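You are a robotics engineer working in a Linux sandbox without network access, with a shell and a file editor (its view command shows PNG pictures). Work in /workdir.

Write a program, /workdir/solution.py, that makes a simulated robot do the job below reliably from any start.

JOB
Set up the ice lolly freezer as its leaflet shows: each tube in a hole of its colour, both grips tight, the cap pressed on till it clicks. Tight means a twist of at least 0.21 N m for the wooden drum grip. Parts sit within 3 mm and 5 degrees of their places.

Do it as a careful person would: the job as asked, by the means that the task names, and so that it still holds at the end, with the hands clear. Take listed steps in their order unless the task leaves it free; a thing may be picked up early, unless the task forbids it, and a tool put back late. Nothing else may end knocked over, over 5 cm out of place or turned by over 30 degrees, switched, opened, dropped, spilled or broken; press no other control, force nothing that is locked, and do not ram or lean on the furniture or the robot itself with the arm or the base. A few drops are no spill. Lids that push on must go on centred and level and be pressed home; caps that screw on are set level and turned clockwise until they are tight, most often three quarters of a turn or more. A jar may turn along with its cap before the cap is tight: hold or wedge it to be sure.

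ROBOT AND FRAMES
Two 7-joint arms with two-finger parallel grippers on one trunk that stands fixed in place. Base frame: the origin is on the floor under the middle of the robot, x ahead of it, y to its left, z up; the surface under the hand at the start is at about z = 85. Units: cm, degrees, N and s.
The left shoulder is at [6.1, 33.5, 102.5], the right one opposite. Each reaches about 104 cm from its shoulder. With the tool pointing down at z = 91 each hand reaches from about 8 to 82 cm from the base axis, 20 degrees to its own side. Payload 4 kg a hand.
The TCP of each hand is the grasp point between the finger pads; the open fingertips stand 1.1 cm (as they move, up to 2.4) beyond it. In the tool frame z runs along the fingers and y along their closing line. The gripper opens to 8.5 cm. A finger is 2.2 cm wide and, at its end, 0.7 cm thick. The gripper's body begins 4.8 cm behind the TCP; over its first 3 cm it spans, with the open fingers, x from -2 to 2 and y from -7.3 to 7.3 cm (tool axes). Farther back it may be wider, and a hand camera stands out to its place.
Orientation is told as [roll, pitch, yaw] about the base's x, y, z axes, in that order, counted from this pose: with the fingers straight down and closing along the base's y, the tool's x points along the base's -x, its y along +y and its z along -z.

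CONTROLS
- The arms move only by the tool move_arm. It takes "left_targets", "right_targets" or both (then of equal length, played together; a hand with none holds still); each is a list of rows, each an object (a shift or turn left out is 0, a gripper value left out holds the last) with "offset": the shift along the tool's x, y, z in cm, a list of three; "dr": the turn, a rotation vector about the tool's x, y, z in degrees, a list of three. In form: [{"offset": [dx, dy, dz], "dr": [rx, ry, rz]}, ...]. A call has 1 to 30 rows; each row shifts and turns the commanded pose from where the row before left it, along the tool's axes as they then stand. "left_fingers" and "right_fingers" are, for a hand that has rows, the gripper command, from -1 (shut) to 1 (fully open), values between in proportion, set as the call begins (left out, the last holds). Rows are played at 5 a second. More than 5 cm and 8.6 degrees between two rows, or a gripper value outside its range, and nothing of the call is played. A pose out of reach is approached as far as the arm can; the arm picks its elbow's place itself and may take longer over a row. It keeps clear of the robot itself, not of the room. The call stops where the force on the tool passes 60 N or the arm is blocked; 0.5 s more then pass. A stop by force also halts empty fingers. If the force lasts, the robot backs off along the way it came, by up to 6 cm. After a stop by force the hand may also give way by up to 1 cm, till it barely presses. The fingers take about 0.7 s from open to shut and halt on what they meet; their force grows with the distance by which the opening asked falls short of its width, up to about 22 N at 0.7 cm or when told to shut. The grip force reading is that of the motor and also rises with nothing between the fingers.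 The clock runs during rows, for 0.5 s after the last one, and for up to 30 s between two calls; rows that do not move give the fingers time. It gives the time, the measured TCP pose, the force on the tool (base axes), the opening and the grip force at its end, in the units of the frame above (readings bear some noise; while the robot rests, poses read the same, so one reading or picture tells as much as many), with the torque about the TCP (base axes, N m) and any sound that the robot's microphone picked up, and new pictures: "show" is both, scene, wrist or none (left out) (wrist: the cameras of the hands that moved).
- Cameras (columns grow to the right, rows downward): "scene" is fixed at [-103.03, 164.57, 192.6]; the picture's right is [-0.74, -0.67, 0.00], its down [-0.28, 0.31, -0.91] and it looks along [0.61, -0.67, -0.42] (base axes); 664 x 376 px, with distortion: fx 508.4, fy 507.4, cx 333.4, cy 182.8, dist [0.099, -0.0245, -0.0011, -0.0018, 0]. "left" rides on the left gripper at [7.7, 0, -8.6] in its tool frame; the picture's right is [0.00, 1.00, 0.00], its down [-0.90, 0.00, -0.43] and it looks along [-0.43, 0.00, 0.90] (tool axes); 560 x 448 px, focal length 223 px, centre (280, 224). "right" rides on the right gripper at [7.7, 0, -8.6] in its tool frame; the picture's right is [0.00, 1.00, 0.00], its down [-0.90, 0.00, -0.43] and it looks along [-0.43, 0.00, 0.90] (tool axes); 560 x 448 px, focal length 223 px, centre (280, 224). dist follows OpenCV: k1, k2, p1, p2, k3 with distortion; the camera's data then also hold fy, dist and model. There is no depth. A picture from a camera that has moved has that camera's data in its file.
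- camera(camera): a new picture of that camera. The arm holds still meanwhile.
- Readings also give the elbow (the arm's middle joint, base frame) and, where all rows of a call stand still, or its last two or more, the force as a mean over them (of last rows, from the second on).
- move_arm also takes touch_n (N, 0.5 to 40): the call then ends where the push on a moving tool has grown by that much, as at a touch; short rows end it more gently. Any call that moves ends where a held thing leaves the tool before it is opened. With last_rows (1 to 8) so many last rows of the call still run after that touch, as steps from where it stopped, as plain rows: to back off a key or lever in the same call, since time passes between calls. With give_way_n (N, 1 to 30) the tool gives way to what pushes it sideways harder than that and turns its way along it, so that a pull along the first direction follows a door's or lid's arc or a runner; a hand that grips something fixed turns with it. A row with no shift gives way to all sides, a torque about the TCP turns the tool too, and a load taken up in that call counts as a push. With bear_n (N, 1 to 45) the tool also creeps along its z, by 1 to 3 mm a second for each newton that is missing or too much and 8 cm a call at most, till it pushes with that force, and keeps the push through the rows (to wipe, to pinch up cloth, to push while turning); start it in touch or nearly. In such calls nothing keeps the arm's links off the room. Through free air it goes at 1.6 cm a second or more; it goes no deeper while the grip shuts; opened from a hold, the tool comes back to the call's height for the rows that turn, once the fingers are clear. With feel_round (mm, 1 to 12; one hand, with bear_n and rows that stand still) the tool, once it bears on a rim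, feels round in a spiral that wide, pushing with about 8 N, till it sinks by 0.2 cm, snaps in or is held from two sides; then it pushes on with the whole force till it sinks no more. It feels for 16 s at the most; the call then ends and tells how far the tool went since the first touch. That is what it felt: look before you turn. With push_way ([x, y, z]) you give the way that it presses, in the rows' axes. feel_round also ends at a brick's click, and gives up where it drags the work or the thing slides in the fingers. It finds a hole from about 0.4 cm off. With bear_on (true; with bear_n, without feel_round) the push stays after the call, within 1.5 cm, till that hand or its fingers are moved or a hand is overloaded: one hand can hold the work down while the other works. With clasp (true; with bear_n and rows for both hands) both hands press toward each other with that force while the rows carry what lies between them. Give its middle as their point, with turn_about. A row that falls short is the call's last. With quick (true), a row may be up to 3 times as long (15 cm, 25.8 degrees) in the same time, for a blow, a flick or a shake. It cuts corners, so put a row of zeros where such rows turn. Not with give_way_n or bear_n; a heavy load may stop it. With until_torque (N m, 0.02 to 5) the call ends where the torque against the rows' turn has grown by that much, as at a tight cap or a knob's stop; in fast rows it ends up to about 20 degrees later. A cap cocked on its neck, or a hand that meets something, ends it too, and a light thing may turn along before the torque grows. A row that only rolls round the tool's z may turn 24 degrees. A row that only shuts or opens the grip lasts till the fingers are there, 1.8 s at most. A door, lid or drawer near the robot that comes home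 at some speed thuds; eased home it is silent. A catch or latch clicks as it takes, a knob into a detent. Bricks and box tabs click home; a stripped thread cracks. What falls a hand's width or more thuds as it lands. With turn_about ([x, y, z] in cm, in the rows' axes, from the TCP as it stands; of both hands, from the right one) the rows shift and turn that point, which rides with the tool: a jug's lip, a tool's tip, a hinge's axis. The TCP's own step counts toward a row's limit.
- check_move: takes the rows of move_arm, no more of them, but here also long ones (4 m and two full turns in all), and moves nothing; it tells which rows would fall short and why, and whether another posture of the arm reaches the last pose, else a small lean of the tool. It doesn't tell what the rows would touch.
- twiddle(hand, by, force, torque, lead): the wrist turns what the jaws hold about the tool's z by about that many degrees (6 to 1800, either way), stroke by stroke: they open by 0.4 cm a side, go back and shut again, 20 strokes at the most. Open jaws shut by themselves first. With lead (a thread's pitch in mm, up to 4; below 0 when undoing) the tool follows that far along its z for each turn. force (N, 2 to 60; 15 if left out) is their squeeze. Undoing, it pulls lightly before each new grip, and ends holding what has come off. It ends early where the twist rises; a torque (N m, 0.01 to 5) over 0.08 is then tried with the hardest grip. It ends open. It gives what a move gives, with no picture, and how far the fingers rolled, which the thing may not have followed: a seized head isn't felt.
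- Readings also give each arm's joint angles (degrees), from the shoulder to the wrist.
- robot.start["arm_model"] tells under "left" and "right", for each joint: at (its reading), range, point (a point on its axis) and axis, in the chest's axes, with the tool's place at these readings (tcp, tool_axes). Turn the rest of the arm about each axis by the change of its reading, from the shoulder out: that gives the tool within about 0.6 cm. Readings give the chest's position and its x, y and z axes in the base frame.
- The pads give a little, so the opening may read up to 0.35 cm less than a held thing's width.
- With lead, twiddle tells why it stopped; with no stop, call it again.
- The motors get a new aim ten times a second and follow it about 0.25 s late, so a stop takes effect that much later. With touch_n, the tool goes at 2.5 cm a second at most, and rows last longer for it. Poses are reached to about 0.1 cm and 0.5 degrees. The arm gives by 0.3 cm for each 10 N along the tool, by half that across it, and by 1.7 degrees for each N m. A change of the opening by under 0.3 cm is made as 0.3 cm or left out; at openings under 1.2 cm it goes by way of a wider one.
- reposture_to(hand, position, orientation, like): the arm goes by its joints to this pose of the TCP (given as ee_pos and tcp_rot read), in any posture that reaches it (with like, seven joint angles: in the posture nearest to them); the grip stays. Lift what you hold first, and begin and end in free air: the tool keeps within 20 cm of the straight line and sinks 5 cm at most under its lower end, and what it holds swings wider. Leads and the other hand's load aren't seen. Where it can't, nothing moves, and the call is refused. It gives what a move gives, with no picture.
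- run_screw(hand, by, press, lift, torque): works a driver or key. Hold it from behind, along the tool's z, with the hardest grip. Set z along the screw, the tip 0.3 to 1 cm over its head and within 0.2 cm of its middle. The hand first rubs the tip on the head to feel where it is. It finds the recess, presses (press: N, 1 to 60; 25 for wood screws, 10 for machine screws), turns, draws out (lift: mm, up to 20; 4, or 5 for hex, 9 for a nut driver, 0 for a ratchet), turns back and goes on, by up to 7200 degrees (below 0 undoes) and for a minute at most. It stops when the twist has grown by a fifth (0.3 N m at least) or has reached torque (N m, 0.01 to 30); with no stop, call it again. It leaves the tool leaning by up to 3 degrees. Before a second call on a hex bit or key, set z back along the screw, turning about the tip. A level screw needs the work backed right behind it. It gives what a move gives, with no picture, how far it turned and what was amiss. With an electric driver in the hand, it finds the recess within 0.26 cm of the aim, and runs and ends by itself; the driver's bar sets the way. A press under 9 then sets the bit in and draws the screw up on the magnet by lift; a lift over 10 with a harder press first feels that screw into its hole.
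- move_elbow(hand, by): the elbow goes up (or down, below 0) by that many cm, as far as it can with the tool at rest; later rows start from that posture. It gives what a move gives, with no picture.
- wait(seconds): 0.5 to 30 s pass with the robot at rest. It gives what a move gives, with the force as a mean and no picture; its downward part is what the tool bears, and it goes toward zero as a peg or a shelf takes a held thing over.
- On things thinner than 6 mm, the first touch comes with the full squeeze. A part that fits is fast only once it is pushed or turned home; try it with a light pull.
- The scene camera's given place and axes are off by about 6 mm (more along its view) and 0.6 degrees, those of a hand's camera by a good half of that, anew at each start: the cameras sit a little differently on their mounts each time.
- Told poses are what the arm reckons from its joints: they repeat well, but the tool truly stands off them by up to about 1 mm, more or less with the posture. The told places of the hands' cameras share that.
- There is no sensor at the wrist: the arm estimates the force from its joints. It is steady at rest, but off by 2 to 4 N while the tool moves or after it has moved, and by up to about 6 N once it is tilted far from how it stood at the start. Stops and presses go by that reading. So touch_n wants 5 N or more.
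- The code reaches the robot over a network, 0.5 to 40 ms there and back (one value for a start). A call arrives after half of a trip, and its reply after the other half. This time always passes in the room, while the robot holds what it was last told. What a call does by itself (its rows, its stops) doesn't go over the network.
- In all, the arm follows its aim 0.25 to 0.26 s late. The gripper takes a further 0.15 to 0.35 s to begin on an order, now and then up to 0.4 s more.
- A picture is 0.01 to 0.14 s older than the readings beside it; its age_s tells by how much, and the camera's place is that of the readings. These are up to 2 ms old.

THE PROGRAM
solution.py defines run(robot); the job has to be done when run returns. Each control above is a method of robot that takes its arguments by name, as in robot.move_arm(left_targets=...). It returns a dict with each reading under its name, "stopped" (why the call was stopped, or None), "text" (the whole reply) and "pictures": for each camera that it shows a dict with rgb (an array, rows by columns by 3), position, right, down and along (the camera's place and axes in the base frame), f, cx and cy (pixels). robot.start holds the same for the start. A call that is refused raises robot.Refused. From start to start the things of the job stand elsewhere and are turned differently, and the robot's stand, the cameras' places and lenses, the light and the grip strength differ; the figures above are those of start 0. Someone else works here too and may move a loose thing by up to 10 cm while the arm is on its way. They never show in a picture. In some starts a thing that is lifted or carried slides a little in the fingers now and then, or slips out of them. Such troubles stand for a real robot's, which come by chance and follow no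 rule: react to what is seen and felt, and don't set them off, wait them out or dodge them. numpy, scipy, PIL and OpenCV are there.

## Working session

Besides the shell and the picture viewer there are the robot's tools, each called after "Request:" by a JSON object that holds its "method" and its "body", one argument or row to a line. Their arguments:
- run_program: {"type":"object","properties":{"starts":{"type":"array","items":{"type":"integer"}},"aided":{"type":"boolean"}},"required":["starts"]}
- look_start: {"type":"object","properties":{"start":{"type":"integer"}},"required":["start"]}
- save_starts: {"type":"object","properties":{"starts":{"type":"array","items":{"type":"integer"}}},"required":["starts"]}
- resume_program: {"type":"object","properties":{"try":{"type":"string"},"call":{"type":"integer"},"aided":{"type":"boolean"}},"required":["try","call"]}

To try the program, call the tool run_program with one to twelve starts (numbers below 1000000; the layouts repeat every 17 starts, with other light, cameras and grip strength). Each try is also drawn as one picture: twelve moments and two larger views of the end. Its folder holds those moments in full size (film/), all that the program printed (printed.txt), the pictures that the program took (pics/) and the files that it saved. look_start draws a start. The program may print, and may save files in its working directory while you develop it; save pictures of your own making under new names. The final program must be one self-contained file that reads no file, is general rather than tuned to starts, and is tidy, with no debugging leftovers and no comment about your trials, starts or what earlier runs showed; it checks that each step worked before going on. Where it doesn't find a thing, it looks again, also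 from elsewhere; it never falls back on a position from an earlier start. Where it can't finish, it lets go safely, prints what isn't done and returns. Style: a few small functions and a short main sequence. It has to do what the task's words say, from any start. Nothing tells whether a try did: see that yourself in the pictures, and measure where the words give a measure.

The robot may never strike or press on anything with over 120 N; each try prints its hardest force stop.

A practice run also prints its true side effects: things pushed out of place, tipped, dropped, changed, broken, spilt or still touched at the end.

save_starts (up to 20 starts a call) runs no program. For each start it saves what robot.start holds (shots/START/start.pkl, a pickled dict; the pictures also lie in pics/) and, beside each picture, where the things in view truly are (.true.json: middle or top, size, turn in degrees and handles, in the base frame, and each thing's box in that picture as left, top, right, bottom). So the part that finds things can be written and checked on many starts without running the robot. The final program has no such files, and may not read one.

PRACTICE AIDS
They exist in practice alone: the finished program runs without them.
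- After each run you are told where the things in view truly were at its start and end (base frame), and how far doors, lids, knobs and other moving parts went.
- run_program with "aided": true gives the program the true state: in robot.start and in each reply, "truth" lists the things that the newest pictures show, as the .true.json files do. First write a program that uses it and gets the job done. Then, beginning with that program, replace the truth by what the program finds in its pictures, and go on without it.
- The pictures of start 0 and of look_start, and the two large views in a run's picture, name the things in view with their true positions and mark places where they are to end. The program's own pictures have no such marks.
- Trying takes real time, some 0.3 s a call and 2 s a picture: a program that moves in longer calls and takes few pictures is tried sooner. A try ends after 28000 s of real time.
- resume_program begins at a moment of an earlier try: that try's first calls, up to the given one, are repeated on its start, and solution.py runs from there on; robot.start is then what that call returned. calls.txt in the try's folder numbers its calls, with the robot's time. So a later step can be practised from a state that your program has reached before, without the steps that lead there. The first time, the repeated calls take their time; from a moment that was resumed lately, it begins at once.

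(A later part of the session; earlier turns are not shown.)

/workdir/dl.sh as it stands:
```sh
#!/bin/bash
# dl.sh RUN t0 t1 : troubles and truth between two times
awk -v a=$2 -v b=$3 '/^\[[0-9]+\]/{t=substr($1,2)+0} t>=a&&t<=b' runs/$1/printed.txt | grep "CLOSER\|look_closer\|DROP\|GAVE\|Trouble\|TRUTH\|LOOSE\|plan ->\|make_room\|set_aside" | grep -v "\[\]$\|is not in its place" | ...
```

```bash
cd /workdir && cat src/d_arm.py src/e_handling.py
```

```text
# ------------------------------------------------------------------ the arms

CAMERA = np.array([7.7, 0, -8.6])         # in the tool's axes
UPPER_ARM, FOREARM, WRIST = 42.1, 31.4, 31
FREE_AIR = 109            # above this height the hand may swing
DETOURS = ((4, 0), (8, 0), (11, 0), (4, 7), (8, 7), (11, 7), (14, 7),
           (8, 14), (14, 14), (20, 22))   # up, and in toward the shoulder


def finger_tips(opening):
    """How far the fingertips stand beyond the TCP."""
    return np.interp(opening, (3, 5, 7, 8.5), (2.4, 2.15, 1.7, 1.1))


def hand_balls(opening):
    """Balls (x, y, z, radius) that fill the gripper, its camera and the wrist, in the tool's axes."""
    tips, half = finger_tips(opening), opening / 2
    side = [(x, half + 0.35, tips - 0.35, 0.36) for x in (-0.75, 0, 0.75)]
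    side += [(x, half + 0.6, tips - back, 0.62) for x in (-0.5, 0.5) for back in (1.2, 2.1, 3)]
    side += [(x, y, z, r) for x in (-0.45, 0.45) for y, z, r in (
        (half + 1.8, tips - 4.8, 1.2), (0.6 * half + 3.1, -4.8, 1.5), (0.3 * half + 4.5, -7.5, 1.55))]
    side += [(x, y, -5.8, 1.15) for x in (-1.1, 1.1) for y in (0.75, 2.5)] + [(0, 1.8, -7, 2.1), (8.2, 1, -10.3, 1.8)]
    middle = [(5, 0, -12.5, 2), (0, 0, -12, 3.9), (0, 0, -20, 6), (0, 0, -29, 5.5)]
    return np.vstack([side, np.multiply(side, (1, -1, 1, 1)), middle])


def skin(thing):
    """Balls of no size all over a thing."""
    out = heading(np.arange(0, 360, 30))
    points = [(x, y, z) + np.sign(out.round(3)) * (long, wide, 0) + radius * out
              for x, y, low, high, long, wide, radius in thing.kind.blocks for z in np.r_[low:high:2.5, high]]
    return np.pad(apply(thing.pose, np.vstack(points)), ((0, 0), (0, 1)))


def gaps(tools, balls, things):
    """For each block of the things and each tool pose, the gap to the balls that ride with the tool."""
    result = []
    for thing in things:
        x, y, z = np.moveaxis(apply(inverse(thing.pose) @ tools, balls[:, :3]), -1, 0)
        for x0, y0, low, high, long, wide, radius in thing.kind.blocks:
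            aside = np.hypot((abs(x - x0) - long).clip(0), (abs(y - y0) - wide).clip(0)) - radius
            above = np.maximum(low - z, z - high)
            gap = np.hypot(aside.clip(0), above.clip(0)) + np.maximum(aside, above).clip(max=0)
            result.append((gap - balls[:, 3]).min(-1))
    return np.array(result)


def crowding(tools, balls, things):
    """A cost that grows as the hand comes near things, without end where it would touch one."""
    gap = gaps(tools, balls, things)
    return np.where(gap > 0.2, np.exp(-gap.clip(0) / 0.45), np.inf).sum(0)


def angle_about(axis, a, b):
    return np.degrees(np.arctan2(dot(np.cross(a, b), axis), dot(a, b)))


class Arm:
    """One arm: where it is, what it holds, and its moves."""

    def __init__(self, robot, side, things):
        self.robot, self.side, self.things = robot, side, things
        self.sign = 1 if side == 'left' else -1
        self.shoulder = np.array([6.1, 33.5 * self.sign, 102.5])
        self.home = frame((35, 56 * self.sign, 120), -UP, X)
        self.mount, self.casts = np.eye(4), []
        self.held = None          # a Thing whose pose is in the tool's axes
        self.passes = 0           # see Grasp
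        self.other, self.found = None, []
        self.tried = []           # tool poses at which it has reached for loose things
        self.read(robot.start)
        self.aim, self.opening = self.pose, self.width

    def read(self, reply):
        self.reply = reply
        axes = Rotation.from_euler('xyz', reply[self.side + '_tcp_rot'], degrees=True).as_matrix() @ DOWN
        self.pose = pose(reply[self.side + '_ee_pos'], axes)
        self.joints = np.array(reply[self.side + '_joint angles'])
        self.width = reply[self.side + '_gripper_width']

    def call(self, control, **arguments):
        """Run a control; tell why it stopped early, if it did."""
        self.read(getattr(self.robot, control)(**arguments))
        if self.reply['stopped']:
            self.aim = self.pose
        if self.held and self.width < self.opening - 0.8:
            name, self.held, self.opening = self.held.kind.name, None, self.width
            raise Trouble(f'the {name} has left the fingers')
        return self.reply['stopped']

    def rows(self, rows, **options):
        return self.call('move_arm', **{self.side + '_targets': rows}, **options)

    def fingers(self, opening):
        self.rows([{}], **{self.side + '_fingers': float(np.clip(opening / 4.25 - 1, -1, 1))})
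        self.opening = self.width

    def picture(self):
        self.rows([{}])
        self.aim = self.pose
        return Picture(self.robot.camera(camera=self.side)['pictures'][self.side], self.mount, self.width, self.casts)

    def posture(self, tools):
        """The joint angles that reach tool poses with the elbow up, without the third, which is 0 then."""
        z = tools[..., :3, 2]
        span = tools[..., :3, 3] - WRIST * z - self.shoulder
        distance, hinge = norm(span, keepdims=True), unit(np.cross(UP, span))
        cosine = ((UPPER_ARM ** 2 + distance ** 2 - FOREARM ** 2) / (2 * UPPER_ARM * distance)).clip(-1, 1)
        upper = cosine * unit(span) + np.sqrt(1 - cosine ** 2) * np.cross(unit(span), hinge)
        fore = unit(span - UPPER_ARM * upper)
        bend = unit(np.cross(fore, z))
        return np.stack([angle_about(UP, Y, hinge), angle_about(hinge, UP, upper), angle_about(hinge, upper, fore),
                         angle_about(fore, hinge, bend), angle_about(bend, fore, z),
                         angle_about(z, -bend, tools[..., :3, 1])], -1)

    def tool_at(self, postures):
        result = pose(self.shoulder)
        for axis, angle, length in zip((UP, Y, Y, UP, Y, UP), postures.T, (0, UPPER_ARM, FOREARM, 0, WRIST, 0)):
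            result = result @ turn(axis, angle) @ pose(length * UP)
        return result @ turn(UP, 180)

    def strain(self, tools):
        """A cost that grows near the joints' limits, without end beyond them."""
        joints = self.posture(tools)
        room = np.minimum(joints - (-120, -100, 24, -150, 12, -168), (120, 100, 140, 150, 113, 168) - joints)
        return np.where(room > 0, 0.3 * np.exp(-room.clip(0) / 8), np.inf).sum(-1)

    def obstacles(self, parked=False):
        """All that the hand has to keep clear of, the trunk and the other arm included."""
        other = self.other
        hand = Kind('hand', extras=[(x, y, z - r, z + r, 0, 0, r) for x, y, z, r in hand_balls(other.opening)])
        return self.things + [Thing(TRUNK, np.eye(4)), Thing(UPPER, pose(other.shoulder)),
                              Thing(hand, other.home if parked else other.pose)]

    def ways(self, ends):
        """Lists of tool poses that lead from one end to the other: direct, lifted, or with the arm leant back."""
        inward = unit((self.shoulder - ends[:, :3, 3]) * (1, 1, 0))
        raised = [pose(rise * UP + pull * inward) @ ends for rise, pull in DETOURS]
        raised += [self.tool_at(self.posture(ends) - (0, back, 0, 0, 0, 0)) for back in (8, 16, 24)]
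        ways = [[]] + [stops for first, last in raised for stops in ([last], [first], [first, last])]
        return [way for way in (np.array(stops + [ends[1]]) for stops in ways) if np.isfinite(self.strain(way)).all()]

    def route(self, goal):
        """Postures to go by, so that hand and load keep clear, the more so the farther they are from the ends."""
        balls = np.vstack([hand_balls(self.opening)] + ([skin(self.held)] if self.held else []))
        ends, obstacles = np.array([self.aim, goal]), self.obstacles() + ([self.other.load] if self.other.held else [])
        at_ends = gaps(ends, balls, obstacles)[:, None] - 0.25
        start = self.posture(self.aim)
        start[-1] += 360 * round((self.sign * self.joints[-1] - start[-1]) / 360)
        least, best = np.inf, None
        for way in self.ways(ends):
            chain = np.vstack([start, self.posture(way)])
            path = self.tool_at(np.linspace(chain[:-1], chain[1:], 40).reshape(-1, 6))
            gap, far = gaps(path, balls, obstacles), norm(path[:, None, :3, 3] - ends[:, :3, 3])
            needed = (at_ends + 0.02 * far).min(-1).clip(max=0.8)
            wanted = (at_ends + 0.2 * far).min(-1).clip(max=3)
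            lack = (wanted - gap).max()
            if lack < least - 0.1 and (gap > needed).all() and path[:, 2, 3].min() > ends[:, 2, 3].min() - 3:
                least, best = lack, chain
            if least < 0.1:
                break
        if best is None:
            raise Trouble('there is no clear way for the hand')
        return best

    def follow(self, path, touch=None):
        """Play tool poses as rows; tell whether a touch ended it."""
        rows = [{'offset': shift.tolist(), 'dr': spin.tolist()}
                for shift, spin in zip(*strides(np.concatenate([[self.aim], path])))]
        for first in range(0, len(rows), 30):
            if stopped := self.rows(rows[first:first + 30], **({'touch_n': touch} if touch else {})):
                if touch:
                    return True
                raise Trouble(f'the arm was stopped: {stopped}')
        self.aim = path[-1]
        if norm((self.pose - self.aim)[:3, 3]) > (1.5 if touch else 0.8):
            self.aim = self.pose
            raise Trouble('the hand fell short')
        return False

    def raise_elbow(self):
        """Bring the arm back toward the posture that moves are planned in, if it has drifted from it."""
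        _, lean, twist, *_ = self.joints
        if abs(twist) > 60 and lean < 15:
            if self.pose[2, 3] > FREE_AIR and not self.held:
                like = np.insert(self.posture(self.pose) * (-self.sign, 1, 1, self.sign, 1, self.sign), 2, 0)
                with suppress(self.robot.Refused):
                    self.call('reposture_to', hand=self.side, position=list(self.reply[self.side + '_ee_pos']),
                              orientation=list(self.reply[self.side + '_tcp_rot']), like=like.tolist())
                self.aim = self.pose
        elif abs(twist) > 20:
            self.call('move_elbow', hand=self.side, by=25)

    def fly(self, goal):
        """Go through free air to a tool pose, the joints turning evenly."""
        self.raise_elbow()
        chain = self.route(goal)
        for start, end in zip(chain, chain[1:]):
            shifts, spins = strides(self.tool_at(np.linspace(start, end, 21)))
            count = int(20 * max(norm(shifts).max() / 4, norm(spins).max() / 7.5)) + 1
            self.follow(self.tool_at(np.linspace(start, end, count + 1)[1:]))

    def slide(self, goal, step=2.0, touch=None):
        """Go straight to a tool pose, step cm a row; tell whether a touch ended it."""
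        (shift,), (spin,) = strides(np.array([self.aim, goal]))
        shares = np.linspace(0, 1, int(max(norm(shift) / step, norm(spin) / 4)) + 2)[1:]
        return self.follow(self.aim @ pose(np.outer(shares, shift)) @ turn(spin, shares), touch)

    def shift(self, offset, step=2.0, touch=None):
        return self.slide(pose(offset) @ self.aim, step, touch)

    @property
    def load(self):
        """The held thing, in the base frame."""
        return replace(self.held, pose=self.pose @ self.held.pose)

    @property
    def parked(self):
        return norm((self.pose - self.home)[:3, 3]) < 1

    def park(self):
        if not self.parked:
            self.fly(self.home)

    def bearing(self, point):
        return angle_about(UP, X, point - self.shoulder)

    def look(self, target, distance, lean=0, facing=0):
        """A picture of a point from above, with the camera on the hand's side given by facing if it can be."""
        self.other.park()
        tilts, turns = np.mgrid[0:55:5, -180:180:15].reshape(2, -1)
        z = unit(np.tan(np.radians(tilts))[:, None] * unit((target - self.shoulder) * (1, 1, 0)) + lean - UP)
        tools = frame(target - distance * z, z, heading(facing + turns)) @ pose(-CAMERA)
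        cost = 0.03 * tilts + 0.01 * abs(turns) + self.strain(tools)
        cost += crowding(tools, hand_balls(self.opening) + (0, 0, 0, 1.5), self.obstacles())
        if np.isinf(cost.min()):
            raise Trouble('a place cannot be looked at')
        self.fly(tools[cost.argmin()])
        return self.picture()

    def look_round(self, target, lean):
        """Close pictures of a point from three sides."""
        out = self.bearing(target)
        return [self.look(target, 24, lean * heading(out + side), out) for side in (100, 0, -100)]


# ------------------------------------------------------------------ taking and placing

FINGER = 1.1              # half a finger's width
SLACK = 1.1               # the fingers open this much wider than what they take or let go of
HOVER = 12.5              # the hand comes down on a loose thing, and lifts it, by this much
HANDOVER = np.array([38, 0, 118])


@dataclass
class Seat:
    """Where a kind belongs: its pose in the axes of a base, and how far it is sunk into that."""
    kind: Kind
    base: Thing
    place: np.ndarray
    depth: float

    @property
    def pose(self):
        return self.base.pose @ self.place

    @property
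    def hover(self):
        """How high over the seat the thing is clear of the base."""
        return max(self.depth, -self.place[2, 3]) + 3


@dataclass(frozen=True, eq=False)
class Grasp:
    hold: np.ndarray          # the thing's pose in the tool's axes
    width: float
    cost: float = 0
    passes: int = 0           # how often the thing has to change hands till it is held by its head
    sideways: bool = False    # the hand comes from the side, even if the thing stands
    drag: float = 0           # it is first drawn this far along its axis, out from under something


def hold_at(height, lean, depth, width):
    """The fingertips pass the axis by a depth at a height; the hand leans that far from the head's direction."""
    return pose((0, 0, finger_tips(width) - depth)) @ turn(Y, 180 - lean) @ pose(-height * UP)


def deepest(kind, stance, height, lean, dip=0):
    """How far the fingertips may pass the axis of a thing and keep off the floor."""
    cos, sin, _ = abs(heading(lean))
    if stance != LIES:
        return FINGER
    return (resting(kind, 0, kind.tilts[1]).point(height)[2] - 0.3 - dip - FINGER * cos) / sin


def by_head(kind, tips, lean, cost, depth=0.5):
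    cos, sin, _ = abs(heading(lean))
    width = 2 * kind.radius(tips + 0.5)
    return Grasp(hold_at(tips + depth * cos + FINGER * sin, lean, depth, width), width, cost)


def by_foot(kind, lean):
    cos, sin, _ = abs(heading(lean))
    tips = min(2.8, kind.length - 0.45)
    width = 2 * kind.radius(tips - 0.5)
    return Grasp(hold_at(tips - 0.5 * cos - FINGER * sin, 180 - lean, 0.5, width), width, 0.03 * abs(lean), 1)


def by_side(kind, stance, heights, leans, rolls, depths=(1.5,)):
    """The grasps across a kind in which the pads reach past its axis and keep off its flange."""
    for (rank, height), lean, roll in product(enumerate(heights), leans, rolls):
        cos, sin, _ = abs(heading(lean))
        radius = kind.radius(height)
        limit = deepest(kind, stance, height, lean, (radius + SLACK / 2 + 0.35) * abs(heading(roll)[1]))
        cost = 0.02 * abs(abs(lean) - 90) + 0.06 * abs(roll) + 0.25 * rank
        if limit > 0.25 and all(abs(s - height) * sin > FINGER + cos * np.sqrt(r ** 2 - radius ** 2)
                                for s, r in kind.profile if r > radius + 0.25):
            for extra, depth in enumerate(sorted({min(depth, limit) for depth in depths}, reverse=True)):
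                yield Grasp(hold_at(height, lean, depth, 2 * radius) @ turn(UP, roll), 2 * radius, cost + extra,
                            1 + (height in kind.napes), True)


@cache
def grasps(kind, stance=STANDS, awkward=False):
    """The usual ways to take a kind as it stands or lies, or the awkward ones."""
    slight, across = (0, 10, -10, 20, -20, 30, -30), (90, -90, 105, -105, -75, 120, -120, 135, -135)
    if awkward:
        rolls = (0, 15, -15, 30, -30) if stance == LIES else (0,)
        return list(by_side(kind, stance, kind.waists + kind.napes, across + (75, 60, -60), rolls, (1.5, 0.6)))
    if kind is PLATE:
        level = by_head(kind, kind.tips[0], 0, 0)
        return [replace(level, hold=level.hold @ turn(UP, spin)) for spin in range(0, 180, 15)]
    if stance == UPTURNED:
        return [by_foot(kind, lean) for lean in slight]
    if stance == STANDS:
        return [by_head(kind, tips, lean, 0.03 * abs(lean) + 0.3 * rank)
                for rank, tips in enumerate(kind.tips) for lean in slight]
    tips, waists = kind.tips[0], list(by_side(kind, LIES, kind.waists, across, (0, 15, -15)))
    heads = [by_head(kind, tips, lean, 0.04 * abs(lean), min(FINGER, deepest(kind, LIES, tips, lean)))
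             for lean in (45, -45, 60, -60)]
    return waists + heads + [replace(grasp, cost=grasp.cost + 4, drag=drag) for grasp in waists for drag in (-3.5, 3.5)]


def way_off(thing, grasp, tools):
    """The direction in which the hand comes and leaves: upright at the end of an upright thing, else along itself."""
    return UP + 0 * tools[..., :3, 2] if abs(thing.pose[2, 2]) > 0.95 and not grasp.sideways else -tools[..., :3, 2]


def best_turn(arm, thing, grasp, distance, obstacles, view=None):
    """The cost of the best tool pose round a thing, coming from a distance, and that pose's turn.

    The camera should be on the side toward view, where that point is given.
    """
    on_floor = (thing.lying or grasp.sideways) and not arm.other.held
    spins = np.arange(0, 360, 180 if thing.kind is PLATE or on_floor and thing.lying else 15)
    tools = thing.pose @ turn(UP, spins) @ inverse(grasp.hold)
    path = pose(np.multiply.outer((0, 0.12, 0.25, 0.45, 0.7, 1), distance * way_off(thing, grasp, tools))) @ tools
    side = -0.01 * X if view is None else 0.02 * (view - thing.middle) * (1, 1, 0)
    cost = arm.strain(path).max(0) + norm(side) - tools[:, :3, 0] @ side
    cost += 1.5 * sum(abs(tools - tool).max((1, 2)) < 0.6 for tool in arm.tried)
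    free = np.isfinite(cost)
    if free.any():
        if on_floor:
            way_out = pose(grasp.drag * thing.pose[:3, 2]) @ path[2:]
            clear = gaps(way_out[:, free], skin(Thing(thing.kind, grasp.hold)), obstacles).min((0, 1)) > 0.1
            cost[free] += np.where(clear, 0, np.inf)
            path = np.concatenate([path, way_out]) if grasp.drag else path
        cost[free] += crowding(path[:, free], hand_balls(grasp.width + SLACK), obstacles).max(0)
    return cost.min(), turn(UP, spins[cost.argmin()])


def seat_turn(arm, seat, grasp, gone=None):
    obstacles = [thing for thing in arm.things if thing is not gone]
    return best_turn(arm, Thing(seat.kind, seat.pose), grasp, seat.hover, obstacles, seat.base.middle)


def plan(arms, choices, seat):
    """Of pairs of a thing and its grasps, the best arm, thing, grasp and turn for reaching the seat, if any."""
    @cache
    def onward(arm, thing, grasp):
        if not grasp.passes:
            return grasp.cost + seat_turn(arm, seat, grasp, thing)[0]
        last = arm.other if grasp.passes == 1 else arm
        return grasp.cost + 2 * (arm.side == 'left') + min(onward(last, thing, final) for final in grasps(seat.kind))

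    best, choice = np.inf, None
    for arm, (thing, ways) in product(arms, choices):
        obstacles = [other for other in arm.obstacles(parked=not arm.other.held) if other is not thing]
        for grasp in ways:
            if (rest := onward(arm, thing, grasp) + 0.15 * arm.parked + 10 * max(CERTAIN - thing.score, 0)) < best:
                cost, spin = best_turn(arm, thing, grasp, HOVER, obstacles)
                if rest + cost < best:
                    best, choice = rest + cost, (arm, thing, grasp, spin)
    return choice


@contextmanager
def retreat(arm, way, tool):
    """After trouble among things, the hand draws back along a way, as far as a tool pose."""
    try:
        yield
    except Trouble:
        arm.shift((tool - arm.aim)[:3, 3] @ way * way)
        raise


def take(arm, thing, grasp, spin):
    """Come up to the thing, finding it anew at two stops, shut the fingers on it, and lift it if it is loose."""
    def tool(distance):
        there = thing.pose @ spin @ inverse(grasp.hold)
        return pose(distance * way_off(thing, grasp, there)) @ there

    loose, tilt = thing in arm.things, 0.01 * thing.leaning
    spread = (1, 1, 0.1, tilt, tilt, 0.2) if loose else (0.15, 0.15, 0.15, 0.02, 0.02, 0.02)
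    arm.tried += loose * [tool(0)]
    arm.fly(tool(HOVER))
    arm.fingers(grasp.width + SLACK)
    pictures = []
    with retreat(arm, way_off(thing, grasp, arm.aim), arm.aim):
        for distance in (4, 0):
            pictures.append(arm.picture())
            seen = fit(thing, pictures, spread)
            if support(seen, pictures[-1:]) < LIKELY * (0.8 if thing.leaning else 1):
                thing.score = 0
                raise Trouble(f'the {thing.kind.name} is not where it was')
            thing.pose = seen.pose
            arm.slide(tool(distance), *((2.0, None) if distance else (0.5, 8)))
            if norm((arm.aim - tool(distance))[:3, 3]) > 0.6:
                raise Trouble(f'the fingers met something on the way to the {thing.kind.name}')
        arm.fingers(0)
        if abs(arm.width - grasp.width) > 0.4:
            arm.fingers(grasp.width + SLACK)
            raise Trouble(f'the fingers did not shut on the {thing.kind.name}')
        arm.held, arm.passes = Thing(thing.kind, inverse(arm.pose) @ thing.pose @ spin), grasp.passes
        arm.held.pose[1, 3] = 0
        if loose:
            arm.things.remove(thing)
            if grasp.drag:
                thing.pose = thing.pose @ pose(grasp.drag * UP)
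                arm.slide(tool(1.5), 0.3, touch=10)
            arm.slide(tool(HOVER))


def check_hold(arm, picture):
    """Find how the held thing sits in the fingers now: it may have slid or swung between the pads. Gives the score."""
    def slid(sag, swing):
        pads = pose((0, 0, finger_tips(arm.opening) - FINGER))
        moved = pose(-sag * UP) @ arm.pose @ pads @ turn(Y, swing) @ inverse(pads) @ arm.held.pose
        return replace(arm.held, pose=moved)

    def best_of(sags, swings, count):
        starts = [slid(sag, swing) for sag, swing in product(sags, swings)]
        starts.sort(key=lambda start: -support(start, [picture], 0.15))
        return max((fit(start, [picture], (0.15, 0.02, 0.3, 0.003, 0.03, 0.03), arm.pose[:3, :3], (0.15, 0.1, 0, 0))
                    for start in starts[:count]), key=lambda thing: thing.score)

    best = best_of([0], [0], 1)
    for margin, swings in ((0.06, (0, 4, -4, 9, -9)), (0.12, range(-60, 61, 4))):
        other = best_of((0, 0.4, 0.8, 1.2, 1.7), swings, 3)
        if other.score > max(best.score + margin, LIKELY):
            best = other
    if best.score > LIKELY:
        arm.held.pose = inverse(arm.pose) @ best.pose
    return best.score


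def let_go(arm, way):
    arm.held = None
    arm.fingers(arm.opening + SLACK)
    arm.shift(way)


def hand_over(giver, seat):
    """The other hand takes what the giver holds by the end that is free, its head or its foot."""
    taker, end = giver.other, STANDS if giver.passes == 1 else UPTURNED
    rise = 90 - np.degrees(np.arccos(max(-end * giver.held.pose[2, 2], -1))) / 2
    out = heading(rise) @ np.array([-giver.sign * Y, UP, X])
    shown = frame(HANDOVER, end * out, X) @ pose(-seat.kind.length / 2 * UP)
    tools = shown @ turn(UP, np.array([90, 270])) @ inverse(giver.held.pose)
    giver.fly(tools[(giver.strain(tools) + 2 * tools[:, 2, 2]).argmin()])
    check_hold(giver, giver.picture())
    if not (choice := plan([taker], [(giver.load, grasps(seat.kind, end))], seat)):
        raise Trouble(f'the other hand cannot take the {seat.kind.name} over')
    take(*choice)
    away = -giver.pose[:3, 2]
    let_go(giver, 9 * unit(away - max(away @ out, 0) * out))
    giver.park()


def lower(arm, goal, depth):
    """Sink the held thing gently to the tool's goal; tell how far short of it a touch stopped it."""
    for height, step in ((depth + 0.5, 0.5), (max(depth - 1, 0.6), 0.15), (0.6, 0.5), (-0.15, 0.1)):
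        drop = (arm.aim - goal)[2, 3] - height
        if drop > 0.05 and arm.shift(-drop * UP, step, touch=6):
            break
    return (arm.pose - goal)[2, 3]


def close_up(plate, picture, in_front=()):
    """The plate as a close picture has it, going by the rings that are in view."""
    def in_view(points):
        ray = np.pad(np.linspace(picture.eye, points.mean(0), 40), ((0, 0), (0, 1)))
        return picture.shows(points).mean() > 0.5 and (gaps(np.eye(4), ray, in_front) > 0.3).all()

    rings = tuple(line for line in PLATE.lines if in_view(apply(plate.pose, line[0])))
    if len(rings) < 2:
        return plate
    seen = fit(replace(plate, kind=replace(PLATE, lines=rings)), [picture], (0.5, 0.5, 0.03, 0, 0, 0.02))
    if seen.score < LIKELY:
        raise Trouble('the plate is not where it was')
    return replace(seen, kind=PLATE)


def insert(arm, seat):
    """Bring the held thing over its seat, look at both again, sink it in and let go.

    Gives the seat as it was seen, and two pictures of it from the way out.
    """
    arm.other.park()
    for _ in range(3):
        cost, spin = seat_turn(arm, seat, Grasp(arm.held.pose, arm.opening))
        if np.isinf(cost):
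            raise Trouble(f'the hand cannot bring the {seat.kind.name} to its place')
        arm.fly(pose(seat.hover * UP) @ seat.pose @ spin @ inverse(arm.held.pose))
        picture = arm.picture()
        if check_hold(arm, picture) < FAINT and seat.base.kind is not TABLE:
            raise Trouble(f'the {seat.kind.name} has slid in the fingers')
        if norm((arm.load.pose - seat.pose @ spin)[:3, 2]) < 0.1:
            break
    if seat.base.kind is PLATE:
        seat = replace(seat, base=close_up(seat.base, picture, [arm.load]))
    goal = seat.pose @ spin @ inverse(arm.held.pose)
    with retreat(arm, UP, pose(seat.hover * UP) @ goal):
        if arm.slide(pose((seat.hover - 2.5) * UP) @ goal, 0.5, touch=8):
            raise Trouble(f'the {seat.kind.name} met something over its place')
        if lower(arm, goal, seat.depth) > 0.45 and seat.base.kind is not TABLE:
            arm.rows([{}] * 2, bear_n=7, feel_round=4, push_way=(-UP @ arm.pose[:3, :3]).tolist())
            arm.aim = arm.pose
            if lower(arm, goal, seat.depth) > 0.45:
                raise Trouble(f'the {seat.kind.name} does not go in')
    let_go(arm, 4 * UP)
    pictures = [arm.picture()]
    arm.slide(pose(max(seat.hover, 7) * UP) @ goal)
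    return seat, pictures + [arm.picture()]
```

```bash
cd /workdir && cat src/f_job.py; cat hooks.py
```

```text
# ------------------------------------------------------------------ the job

LOOSE = {GRIP: 2, BASKET: 1, CAP: 1, CUP: 1, **dict.fromkeys(TUBES, 4)}


class Bench:
    """The two arms and all that is known to stand in their reach."""

    def __init__(self, robot):
        self.things, self.placed, self.refuted = [Thing(TABLE, np.eye(4), 1)], [], []
        self.left, self.right = self.arms = [Arm(robot, side, self.things) for side in ('left', 'right')]
        self.left.other, self.right.other = self.right, self.left
        self.faults = (Trouble, robot.Refused, ValueError)
        self.surveys = 0
        self.wanted = None        # the kind that is being placed
        self.mark = None          # the last feature sighted, in the plate's axes
        self.taken = []           # the things picked up, as they stood or lay

    @property
    def carrier(self):
        return next((arm for arm in self.arms if arm.held), None)

    def loose(self, kind):
        """The things of a kind that are still to be placed; of more than there can be, the surest."""
        things = [thing for thing in self.things if thing.kind is kind and thing not in self.placed and thing.score]
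        left = LOOSE.get(kind, 1) - sum(thing.kind is kind for thing in self.placed)
        return sorted(things, key=self.trust, reverse=True)[:left]

    def trust(self, thing):
        """A thing's score, less for each time that it proved wrong."""
        return thing.score * 0.6 ** sum(old.kind is thing.kind and overlap(thing, old) for old in self.refuted)

    def take_stock(self, arm, found):
        """List what an arm has found in place of what it found before."""
        self.refuted += [thing for thing in self.things if not thing.score]
        found = [thing for thing in found if (gaps(np.eye(4), np.append(thing.middle, 0)[None], self.placed) > 0).all()]
        things = [thing for thing in self.things if thing in self.placed or thing.score and thing not in arm.found]
        things, arm.found = things + found, found
        small = [thing for thing in things if thing.kind in LOOSE and thing not in self.placed]
        for rack in (thing for thing in things if thing.kind is RACK):
            rack.pose = rack.pose @ turn(UP, 180 * (rack.pose[0, 0] < 0))
            rack.pose[2, 3] = RACK_TOP
            for thing in small:
                settle(thing, rack)
        self.things[:] = [thing for thing in things if thing not in small] + distinct(small)
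        self.things[:] = [thing for thing in self.things
                          if self.trust(thing) > SURE or thing in self.placed + self.loose(thing.kind)]

    def the(self, kind):
        for thing in self.things:
            if thing.kind is kind:
                return thing
        raise Trouble(f'the {kind.name} was not found')


def settle(thing, rack):
    """Set a loose thing that is near them down on the table, or on the rack's board where that is under it."""
    points = skin(thing)[:, :3]
    x, y, _, _, long, wide, _ = BOARD
    over = (abs(apply(inverse(rack.pose), points)[:, :2] - (x, y)) < (long - 0.5, wide - 0.5)).all(1)
    rise = (np.where(over, BOARD_TOP, TABLE_TOP) - points[:, 2]).max()
    thing.pose[2, 3] += rise * (rise > -2)


def track_freezer(bench, pictures, area):
    """If the freezer has been moved, move all that is on it likewise."""
    plate = bench.the(PLATE)
    for seen in find([(PLATE, plate.pose[2, 3] - PLATE.lift, 0)], pictures, area, 2)[:1]:
        seen.pose[2, 3] = plate.pose[2, 3]
        move = max(seen.pose @ turn(UP, (0, 180)) @ inverse(plate.pose), key=np.trace)
        if norm(seen.middle - plate.middle) > 0.3 or abs(move[0, 1]) > 0.02:
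            for thing in bench.placed:
                thing.pose = move @ thing.pose


def look_closer(bench, arm):
    """Look again, from near by, at the likeliest of the arm's finds of the wanted kind that are in doubt."""
    doubtful = [thing for thing in arm.found if thing.kind is bench.wanted and thing.score < CERTAIN]
    for thing in sorted(doubtful, key=bench.trust)[-4:]:
        with suppress(Trouble):
            candidates, area = rests(LOOSE) + landings(thing.kind), thing.middle[:2] + [[-4], [4]]
            seen = find(candidates, arm.look_round(thing.middle, 0.35), area, 3, LIKELY)
            if all(other.kind is not thing.kind for other in seen):
                bench.refuted.append(thing)
            bench.take_stock(arm, [other for other in arm.found if other is not thing] + seen)


def survey(bench, arm, hard=False):
    """Look over an arm's half of the table, each time from a little elsewhere, and list what is there.

    A small part that is wanted may have fallen. A hard search goes farther out and heeds fainter signs.
    """
    bench.surveys += 1
    rows = (10, 34, 58, 82)[:3 + hard] if arm is bench.left else (10, -14, -38)
    half = (24, rows[-1] + 20) if arm is bench.left else (-55, 24)
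    spots = [(32, y) for y in rows] + [(52, y) for y in rows[::-1]]
    arm.fingers(8.5)
    pictures = [arm.look((x, y, TABLE_TOP) + 3 * heading(137 * bench.surveys), 39) for x, y in spots]
    candidates = rests(LOOSE) + (landings(bench.wanted) if bench.wanted in LOOSE else [])
    found = find(candidates, pictures, [(10, half[0]), (68, half[1])], least=LIKELY if hard else SURE)
    area = (15, min(rows) - 15), (65, max(rows) + 15)
    if arm is bench.left and bench.placed:
        track_freezer(bench, pictures, area)
    else:
        for kind in (DRUM, PLATE) if arm is bench.left else (RACK,):
            found += find([(kind, BOARD_TOP, 0)], pictures, area, 2)[:1]
    bench.take_stock(arm, found)
    if bench.wanted in LOOSE:
        look_closer(bench, arm)


def calibrate(arm, plate):
    """Find how the arm's camera truly sits, from views of the plate's rings from all round and from aside."""
    out = arm.bearing(plate.middle)
    aside = 20 * np.sign(48 - norm((plate.middle - arm.shoulder)[:2])) * heading(out)
    views = [(0, 30, 0, 0), (0, 24, 0.4 * heading(out + 150), 55), (0, 26, 0.4 * heading(out + 90), 110),
             (0, 24, 0.4 * heading(out - 90), 110), (aside, 30, 0, 90), (0, 26, 0.4 * heading(out - 150), -55),
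             (0, 26, 0.4 * heading(out - 90), -110), (0, 24, 0.4 * heading(out + 90), -110), (aside, 30, 0, -90)]
    pictures, seen = [], plate
    for offset, distance, lean, facing in views:
        pictures.append(arm.look(plate.middle + offset, distance, lean, out + facing))
        seen = fit(seen, pictures, STANDING + MOUNT, reaches=FROM_AFAR)
    if min(support(seen, [picture]) for picture in pictures) < SURE:
        arm.mount[:] = np.eye(4)
        raise Trouble('the views of the plate do not agree')
    return fit(seen, pictures, STANDING + MOUNT)


def measure_drum(bench):
    drum = bench.the(DRUM)
    drum.pose[2, 3] = BOARD_TOP + DRUM.lift
    out = bench.left.bearing(drum.middle)
    pictures = [bench.left.look(drum.middle, 27, facing=out + facing) for facing in (0, 90, 180, -90)]
    seen = fit(drum, pictures, (1, 1, 0.03, 0, 0, 0.1), reaches=FROM_AFAR)
    if seen.score < 1.5 * SURE:
        raise Trouble('the drum is not where it was')
    drum.pose = seen.pose @ turn(UP, 180 * (seen.pose[1, 0] > 0))       # with its x axis to the right
    return drum


def sight(bench, kind, places, distance):
    """Look straight down at places in the plate's axes till a feature shows at one, and mark just where."""
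    plate = bench.the(PLATE)
    for place in places:
        target = (plate.pose @ pose(place))[:3, 3]
        picture = bench.left.look(target, distance, facing=angle_about(UP, X, target - plate.middle + 1e-3 * X))
        base = close_up(plate, picture)
        seen = fit(Thing(kind, base.pose @ pose(place)), [picture], (0.1, 0.1, 0, 0, 0, 0), reaches=(0.1, 0.1, 0, 0))
        if seen.score > FAINT:
            bench.mark = (inverse(base.pose) @ seen.pose)[:3, 3]
            return
    raise Trouble(f'the {kind.name} does not show')


def apart(place, things):
    return min((norm((place - thing.middle)[:2]) for thing in things), default=np.inf)


def free_holes(bench, kind):
    seats = [Seat(kind, bench.the(RACK), pose(hole - RACK.lift * UP), RACK.lift) for hole in RACK_HOLES]
    return [seat for seat in seats if apart(seat.pose[:3, 3], bench.things[1:]) > 2]


def make_room(bench, things):
    """Stand the tube that is most in the way of the things in a free hole of the rack, farther off."""
    tubes = [thing for kind in TUBES for thing in bench.loose(kind) if thing not in things and not thing.lying]
    for tube in sorted(tubes, key=lambda tube: apart(tube.middle, things))[:1]:
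        for seat in sorted(free_holes(bench, tube.kind), key=lambda seat: -apart(seat.pose[:3, 3], things))[:1]:
            if apart(tube.middle, things) < min(11, apart(seat.pose[:3, 3], things) - 2):
                insert(in_hand(bench, [tube], seat), seat)
                tube.pose = seat.pose
                bench.things.append(tube)
                return
    raise Trouble('the next part is not in sight and in reach')


def free_places(bench, kind):
    """Seats for a kind to stand on, where things have been taken from."""
    seats = []
    for thing in bench.taken:
        x, y, _ = thing.middle
        axes = np.eye(3) if thing.leaning or thing.stance == UPTURNED else thing.pose[:3, :3]
        place = pose((x, y, skin(thing)[:, 2].min() + kind.lift), axes)
        if gaps(place, skin(Thing(kind, np.eye(4))), bench.things).min() > -0.4:
            seats.append(Seat(kind, Thing(TABLE, place), np.eye(4), HOVER))
    return seats


def set_aside(bench):
    """Put the held thing down: if held by its head, in the rack (a tube) or on a free place; else as it lay."""
    arm, kind = bench.carrier, bench.carrier.held.kind
    choices = [] if arm.passes else [free_holes(bench, kind) if kind in TUBES else [], free_places(bench, kind)]
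    for seats in filter(None, choices + [[Seat(kind, Thing(TABLE, bench.taken[-1].pose), np.eye(4), HOVER)]]):
        with suppress(Trouble):
            insert(arm, min(seats, key=lambda seat: seat_turn(arm, seat, Grasp(arm.held.pose, arm.opening))[0]))
        if not arm.held:
            return
    raise Trouble(f'the {kind.name} cannot be put down')


def choose(bench, things, seat):
    """The plan for taking one of the things: in a usual way, in an awkward one, or after making room.

    One that is on the freezer, fallen or badly seated, comes first.
    """
    strays = [thing for thing in things if thing.middle[2] > RACK_TOP + 3]
    while True:
        for group, awkward in product((strays, things), (False, True)):
            if choice := plan(bench.arms, [(thing, grasps(seat.kind, thing.stance, awkward)) for thing in group], seat):
                return choice
        make_room(bench, things)


def in_hand(bench, things, seat):
    """Have one of the things held by its head, unless a hand holds one already; tell which arm has it."""
    if not bench.carrier:
        arm, thing, grasp, spin = choose(bench, things, seat)
        bench.taken.append(thing)
        arm.other.park()
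        take(arm, thing, grasp, spin)
    while bench.carrier.passes:
        hand_over(bench.carrier, seat)
    return bench.carrier


def seated(bench, seat, pictures):
    """Whether the pictures show the seat well filled. What they show there, well or not, is listed."""
    kind, tilt = seat.kind, 0.03 * (seat.kind is PLATE)
    due = Thing(replace(kind, colour=None) if kind.lines else kind, seat.pose, sunk=seat.depth * (seat.place[2, 3] < 0))
    seen = fit(due, pictures, (0.3, 0.3, 0.3, tilt, tilt, 0.03))
    bench.things[:] = [thing for thing in bench.things if thing.kind is not kind or apart(due.middle, [thing]) > 1.5]
    if sorted(support(seen, [picture]) for picture in pictures)[-2] < (1.25 * SURE if kind.lines else 0.8 * LIKELY):
        return False
    seen.kind = kind
    bench.things.append(seen)
    off = seen.middle - due.middle
    if norm(off[:2]) > 0.45 or not -1.2 < off[2] < 0.45 or seen.pose[2, 2] < np.cos(np.radians(1.2)):
        return False
    if kind is not PLATE:
        seen.pose = seat.pose
    bench.placed.append(seen)
    return True


def install(bench, seat):
    """Fill a seat with a loose thing of its kind."""
    bench.wanted, due, things = seat.kind, Thing(seat.kind, seat.pose), bench.loose(seat.kind)
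    for _ in range(3):
        try:
            if seated(bench, *insert(in_hand(bench, things, seat), seat)):
                return
        except Trouble as trouble:
            print('Trouble:', trouble)
        if not (bench.carrier and bench.carrier.held.kind is seat.kind):
            break
    if not bench.carrier:
        bench.things.append(due)          # it may have landed there all the same
        if seated(bench, seat, bench.left.look_round(due.point(seat.kind.length), 0.55)):
            return
    raise Trouble(f'the {seat.kind.name} is not in its place')


def first_look(bench):
    if not bench.surveys:
        survey(bench, bench.left)
    plate = bench.the(PLATE)
    plate.pose = calibrate(bench.left, plate).pose


def set_plate(bench):
    drum = measure_drum(bench)
    install(bench, Seat(PLATE, drum, pose(0.4 * UP), 1.8))
    bench.placed.append(drum)


def second_look(bench):
    calibrate(bench.right, bench.the(PLATE))
    survey(bench, bench.right)
    survey(bench, bench.left)


def set_part(bench, kind, depth, top=None):
    """Sink a part by a depth at a point in the plate's axes, or else at the mark."""
    install(bench, Seat(kind, bench.the(PLATE), pose((bench.mark if top is None else top) - depth * UP), depth))


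def tighten(bench):
    """Screw the grip that stands on its stud down till the wrist feels the torque."""
    arm, grip, grasp = bench.left, bench.placed[-1], grasps(GRIP)[0]
    arm.other.park()
    tools = grip.pose @ turn(UP, np.arange(0, 360, 15)) @ inverse(grasp.hold)
    tool = tools[abs(arm.posture(tools)[:, -1]).argmin()]
    arm.fly(pose(7 * UP) @ tool)
    arm.fingers(grasp.width + SLACK)
    with retreat(arm, UP, arm.aim):
        if arm.slide(tool, 0.5, touch=8):
            raise Trouble('the fingers met something on the way to the grip')
    for _ in range(6):
        if stopped := arm.call('twiddle', hand=arm.side, by=900, force=15, torque=0.3, lead=1.25):
            break
    arm.aim, arm.opening = arm.pose, arm.width
    arm.shift(8 * UP)
    if 'torque' not in (stopped or ''):
        raise Trouble('the grip does not come tight')


def press(bench):
    """Push the cap down with the fingertips till it clicks."""
    arm, cap = bench.left, bench.placed[-1]
    arm.other.park()
    grasp = Grasp(pose((0, 0, finger_tips(1.5))) @ turn(Y, 180) @ pose(-CAP.length * UP), 1.5)
    _, spin = best_turn(arm, cap, grasp, 5, [thing for thing in bench.things if thing.kind not in (CAP, BASKET)])
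    tool = cap.pose @ spin @ inverse(grasp.hold)
    arm.fly(pose(5 * UP) @ tool)
    arm.fingers(1.5)
    arm.slide(pose(0.6 * UP) @ tool)
    for force in (25, 40):
        arm.shift(-2.5 * UP, 0.1, touch=force)
        if heard := 'snap' in arm.reply['text'] or 'click' in arm.reply['text']:
            break
    arm.slide(pose(7 * UP) @ tool)
    if not heard:
        raise Trouble('the cap does not click')


STEPS = [('finding the plate', first_look), ('the plate', set_plate), ('finding the small parts', second_look),
         ('finding the left stud', sight, STUD, STUD_TOPS[1:], 16), ('the left grip', set_part, GRIP, 0.9),
         ('tightening the left grip', tighten),
         ('finding the right stud', sight, STUD, STUD_TOPS[:1], 16), ('the right grip', set_part, GRIP, 0.9),
         ('tightening the right grip', tighten),
         ('the basket', set_part, BASKET, 6.1, 2 * UP),
         ("finding the basket's neck", sight, NECK, [3.6 * UP], 16), ('the cap', set_part, CAP, 1),
         ('pressing the cap', press),
         *((f'one {tube.name}', set_part, tube, 8.4, hole)
           for tube in TUBES for hole, colour in HOLES if colour == tube.colour),
         ('finding the holder', sight, HOLDER, HOLDER_TOPS, 26), ('the cup', set_part, CUP, 2.25)]


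def persist(bench, step, *arguments):
    """Do a step, and tell whether it worked. After trouble, empty the hands, look round again and have another go."""
    for attempt in range(8):
        try:
            if bench.carrier:
                set_aside(bench)
            if attempt:
                for arm in bench.arms:
                    survey(bench, arm, attempt > 1)
            step(bench, *arguments)
            return True
        except bench.faults as trouble:
            print('Trouble:', trouble)
    return False


def stand_clear(bench):
    """Put down whatever is still held, and take both hands away from the freezer."""
    with suppress(*bench.faults):
        if bench.carrier:
            set_aside(bench)
    for arm in bench.arms:
        with suppress(*bench.faults):
            if arm.held and arm.shift(-30 * UP, 0.4, touch=6):
                let_go(arm, 12 * UP)
            arm.park()


def run(robot):
    bench = Bench(robot)
    steps = list(STEPS)
    while steps and persist(bench, *steps[0][1:]):
        steps.pop(0)
    stand_clear(bench)
    print('Not done: ' + ', '.join(name for name, *_ in steps) if steps else 'The freezer is set up.')


# ================= development hooks (not part of the final program)
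import pickle as _pk, time as _tm, traceback as _tb
np.set_printoptions(precision=2, suppress=True, linewidth=200)
_log = {'pics': [], 'fits': []}; START = {}
_now = [0.0]
def _say(*a): print(f'[{_now[0]:.0f}]', *a, flush=True)
def _d(t): return f"{t.kind.name} {t.middle.round(2)} ax{t.pose[:3,2].round(2)} s{t.score:.2f}"
_call = Arm.call
def _call2(self, control, **kw):
    try:
        return _call(self, control, **kw)
    except self.robot.Refused as e:
        _say('REFUSED', e, {k: np.round(v, 1) for k, v in kw.items() if k in ('position', 'orientation', 'like')}, self.other.pose[:3, 3]); raise
    finally:
        r = self.reply; _now[0] = r['time']
        rows = kw.get(self.side + '_targets', [])
        extra = {k: v for k, v in kw.items() if k in ('touch_n', 'feel_round', 'bear_n', self.side + '_fingers')}
        notes = [l for l in r['text'].split('\n') if l.startswith(('heard', 'stopped', 'fingers rolled', 'strokes')) or 'feel' in l or 'felt' in l or 'short' in l or 'first touch' in l]
        if rows != [{}] or extra:
            _say('   ', self.side[0], control[:6], len(rows), extra or '', self.pose[:3, 3], 'F', np.array(r[self.side + '_contact_force']), 'w', self.width, 'q', self.joints.round().astype(int), *notes)
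Arm.call = _call2
_picture = Arm.picture
def _picture2(self):
    p = _picture(self); p.n = len(_log['pics']); p.tool = self.pose
    _log['pics'].append(dict(side=self.side, told=p.told, opening=p.opening, focus=p.focus, centre=p.centre, tool=self.pose, time=_now[0],
                             png=cv2.imencode('.png', np.clip(p.rgb * 255, 0, 255).astype(np.uint8))[1]))
    return p
Arm.picture = _picture2
_fit = fit; _quiet = [0]
def fit(thing, pictures, spread, *a, **k):
    out = _fit(thing, pictures, spread, *a, **k)
    if not _quiet[0]:
        _log['fits'].append(dict(kind=thing.kind.name, start=thing.pose.copy(), end=out.pose.copy(), pics=[p.n for p in pictures], mount=pictures[0].mount.copy(), score=out.score, sunk=thing.sunk, spread=spread))
        rv = Rotation.from_matrix(out.pose[:3, :3] @ thing.pose[:3, :3].T).as_rotvec(degrees=True)
        _say(f"  fit#{len(_log['fits'])-1}", _d(out), 'moved', out.middle - thing.middle, rv.round(1), 'pics', [p.n for p in pictures])
    return out
def _wrap(name, before=None, after=None, quiet=False):
    f = globals()[name]
    def g(*a, **k):
        if before: _say(name, before(*a, **k))
        t0 = _tm.process_time(); _quiet[0] += quiet
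        try: out = f(*a, **k)
        finally: _quiet[0] -= quiet
        if after: _say(name, '->', after(out, *a), f'({_tm.process_time()-t0:.1f}s)')
        return out
    globals()[name] = g
def _hold(h): return f"lean {np.degrees(np.arctan2(h[0,2],-h[2,2])):.1f} foot {h[:3,3].round(2)}"
_wrap('find', quiet=True)
_wrap('survey', after=lambda o, b, a, *k: a.side + ''.join('\n        ' + _d(t) for t in b.things if t not in b.placed))
_wrap('calibrate', after=lambda o, a, p: f"{a.mount[:3,3]} {Rotation.from_matrix(a.mount[:3,:3]).as_rotvec(degrees=True)} {_d(o)}")
_plan0 = plan
_wrap('plan', after=lambda o, *a: o and f"{o[0].side} {_d(o[1])} {_hold(o[2].hold)} p{o[2].passes} spin {np.degrees(np.arctan2(o[3][1,0],o[3][0,0])):.0f}")
_plan1 = plan
def plan(arms, choices, seat): return _plan1(arms, choices, seat) if choices else None
_check = check_hold
def check_hold(arm, picture):
    before = arm.held.pose.copy(); _quiet[0] += 1; t0 = _tm.process_time()
    try: out = _check(arm, picture)
    finally: _quiet[0] -= 1
    score = support(arm.load, [picture])
    _log['fits'].append(dict(kind=arm.held.kind.name, start=arm.pose @ before, end=arm.load.pose, pics=[picture.n], mount=picture.mount.copy(), score=score, sunk=-np.inf, spread='hold'))
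    _say(f"check_hold #{len(_log['fits'])-1}", arm.held.kind.name, _hold(before), '->', _hold(arm.held.pose), f's{score:.2f} ({_tm.process_time()-t0:.1f}s)')
    return out
_wrap('lower', after=lambda o, a, g, d: f'short {o:.2f} aside {(a.pose-g)[:2,3]}')
_wrap('sight', after=lambda o, b, *a: f'{b.mark}')
_wrap('install', before=lambda b, s: '======== ' + s.kind.name, after=lambda o, b, s: _d(b.placed[-1]))
_wrap('seated', after=lambda o, *a: o)
_wrap('set_aside', before=lambda b: b.taken[-1].kind.name)
_wrap('make_room', before=lambda b, t: '')
_KINDS = {k.name: k for k in [*LOOSE, DRUM, PLATE, RACK, TABLE]}
_persist = persist; _steps = []; RESUME = None; STOP_AFTER = 999
def _save(b):
    ix = lambda ts: [b.things.index(t) for t in ts if t in b.things]
    return dict(time=_now[0], things=[(t.kind.name, t.pose.copy(), t.score, t.sunk) for t in b.things], placed=ix(b.placed), surveys=b.surveys, mark=b.mark, taken=[(t.kind.name, t.pose.copy()) for t in b.taken],
                arms=[(a.mount.copy(), a.aim.copy(), a.opening, ix(a.found)) for a in b.arms])
def persist(bench, step, *a):
    n = len(_steps)
    if RESUME and n < len(RESUME):
        if n == 0:
            c = RESUME[-1]; bench.things[:] = [Thing(_KINDS[k], p, s, u) for k, p, s, u in c['things']]
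            bench.placed[:] = [bench.things[i] for i in c['placed']]; bench.surveys = c['surveys']; bench.mark = c['mark']; bench.taken = [Thing(_KINDS[k], p) for k, p in c['taken']]; _now[0] = c['time']
            for arm, (m, aim, o, f) in zip(bench.arms, c['arms']): arm.mount[:] = m; arm.aim, arm.opening, arm.found = aim, o, [bench.things[i] for i in f]
        _steps.append(RESUME[n])
        return True
    if n >= STOP_AFTER: raise KeyboardInterrupt
    t0 = _now[0]
    out = _persist(bench, step, *a)
    _steps.append(_save(bench))
    _say('STEP', n, step.__name__, out, f'in {_now[0] - t0:.0f}')
    _pk.dump(_steps, open('steps.pkl', 'wb'))
    return out
_run = run
def run(robot):
    if RESUME: robot.start = dict(START, **{k: v for k, v in robot.start.items()})
    try: _run(robot)
    except KeyboardInterrupt: pass
    except Exception: print(_tb.format_exc()[-700:])
    _pk.dump(_log, open('log.pkl', 'wb'))
    print('\n'.join(['.' * 79] * 0) + ' ' * 3000, '\nEND', _now[0])
_find = find
def find(candidates, pictures, area, count=14, least=SURE):
    out = _find(candidates, pictures, area, count, least)
    if count == 3: _say('CLOSER', np.mean(area, 0), [_d(t) for t in out], 'pics', [p.n for p in pictures])
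    return out
_wrap('look_closer', before=lambda b, a: str([_d(t) for t in a.found if t.kind is b.wanted and t.score < CERTAIN]))
_wrap('hand_over', before=lambda g, s: f'{g.side} passes {g.passes}')
```

```bash
cd /workdir && ./dl.sh 034_start215 0 700 200 | head -70; ls runs/034_start215 runs/034_start215/film
```

```text
[123] plan -> left plate [40.47 51.04 87.09] ax[0. 0. 1.] s0.79 lean 0.0 foot [-0. 0. 2.5] p0 spin 0 (0.0s)
[315] plan -> right grip [45.72 -0.87 87.23] ax[-0.42 -0.91 0.02] s0.57 lean -90.0 foot [2.6 0. 1.3] p1 spin 0 (1.6s)
[340] plan -> left grip [ 37.81 -0.15 117.92] ax[-0.01 0.69 0.72] s0.00 lean 0.0 foot [-0. 0. 7.2] p0 spin 90 (0.5s)
[517] plan -> right grip [39.02 5.3 87.21] ax[-0.57 -0.82 0.01] s0.55 lean -75.0 foot [2.51 0. 2.82] p1 spin 0 (1.5s)
!the grip has left the fingers
[642] look_closer ['grip [ 58.06 -25.7 88.14] ax[ 0.08 -0.83 -0.55] s0.38']
[681] CLOSER [ 58.06 -25.7 ] ['grip [ 58.22 -21.62 87.96] ax[-0. 0.73 -0.68] s0.27'] pics [72, 73, 74]
[681] plan -> None (3.3s)
[681] plan -> None (2.9s)
[681] make_room 
[681] plan -> right orange tube [32.92 2.57 91.3 ] ax[0. 0. 1.] s0.44 lean 0.0 foot [-0. 0. 11.4] p0 spin 15 (0.3s)
runs/034_start215:
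calls.txt
film
film.png
log.pkl
pics
printed.txt
solution.py
steps.pkl

runs/034_start215/film:
00_0s.png
01_66s.png
02_103s.png
03_147s.png
04_213s.png
05_350s.png
06_614s.png
07_877s.png
08_1238s.png
09_1446s.png
10_1719s.png
11_1952s.png
```

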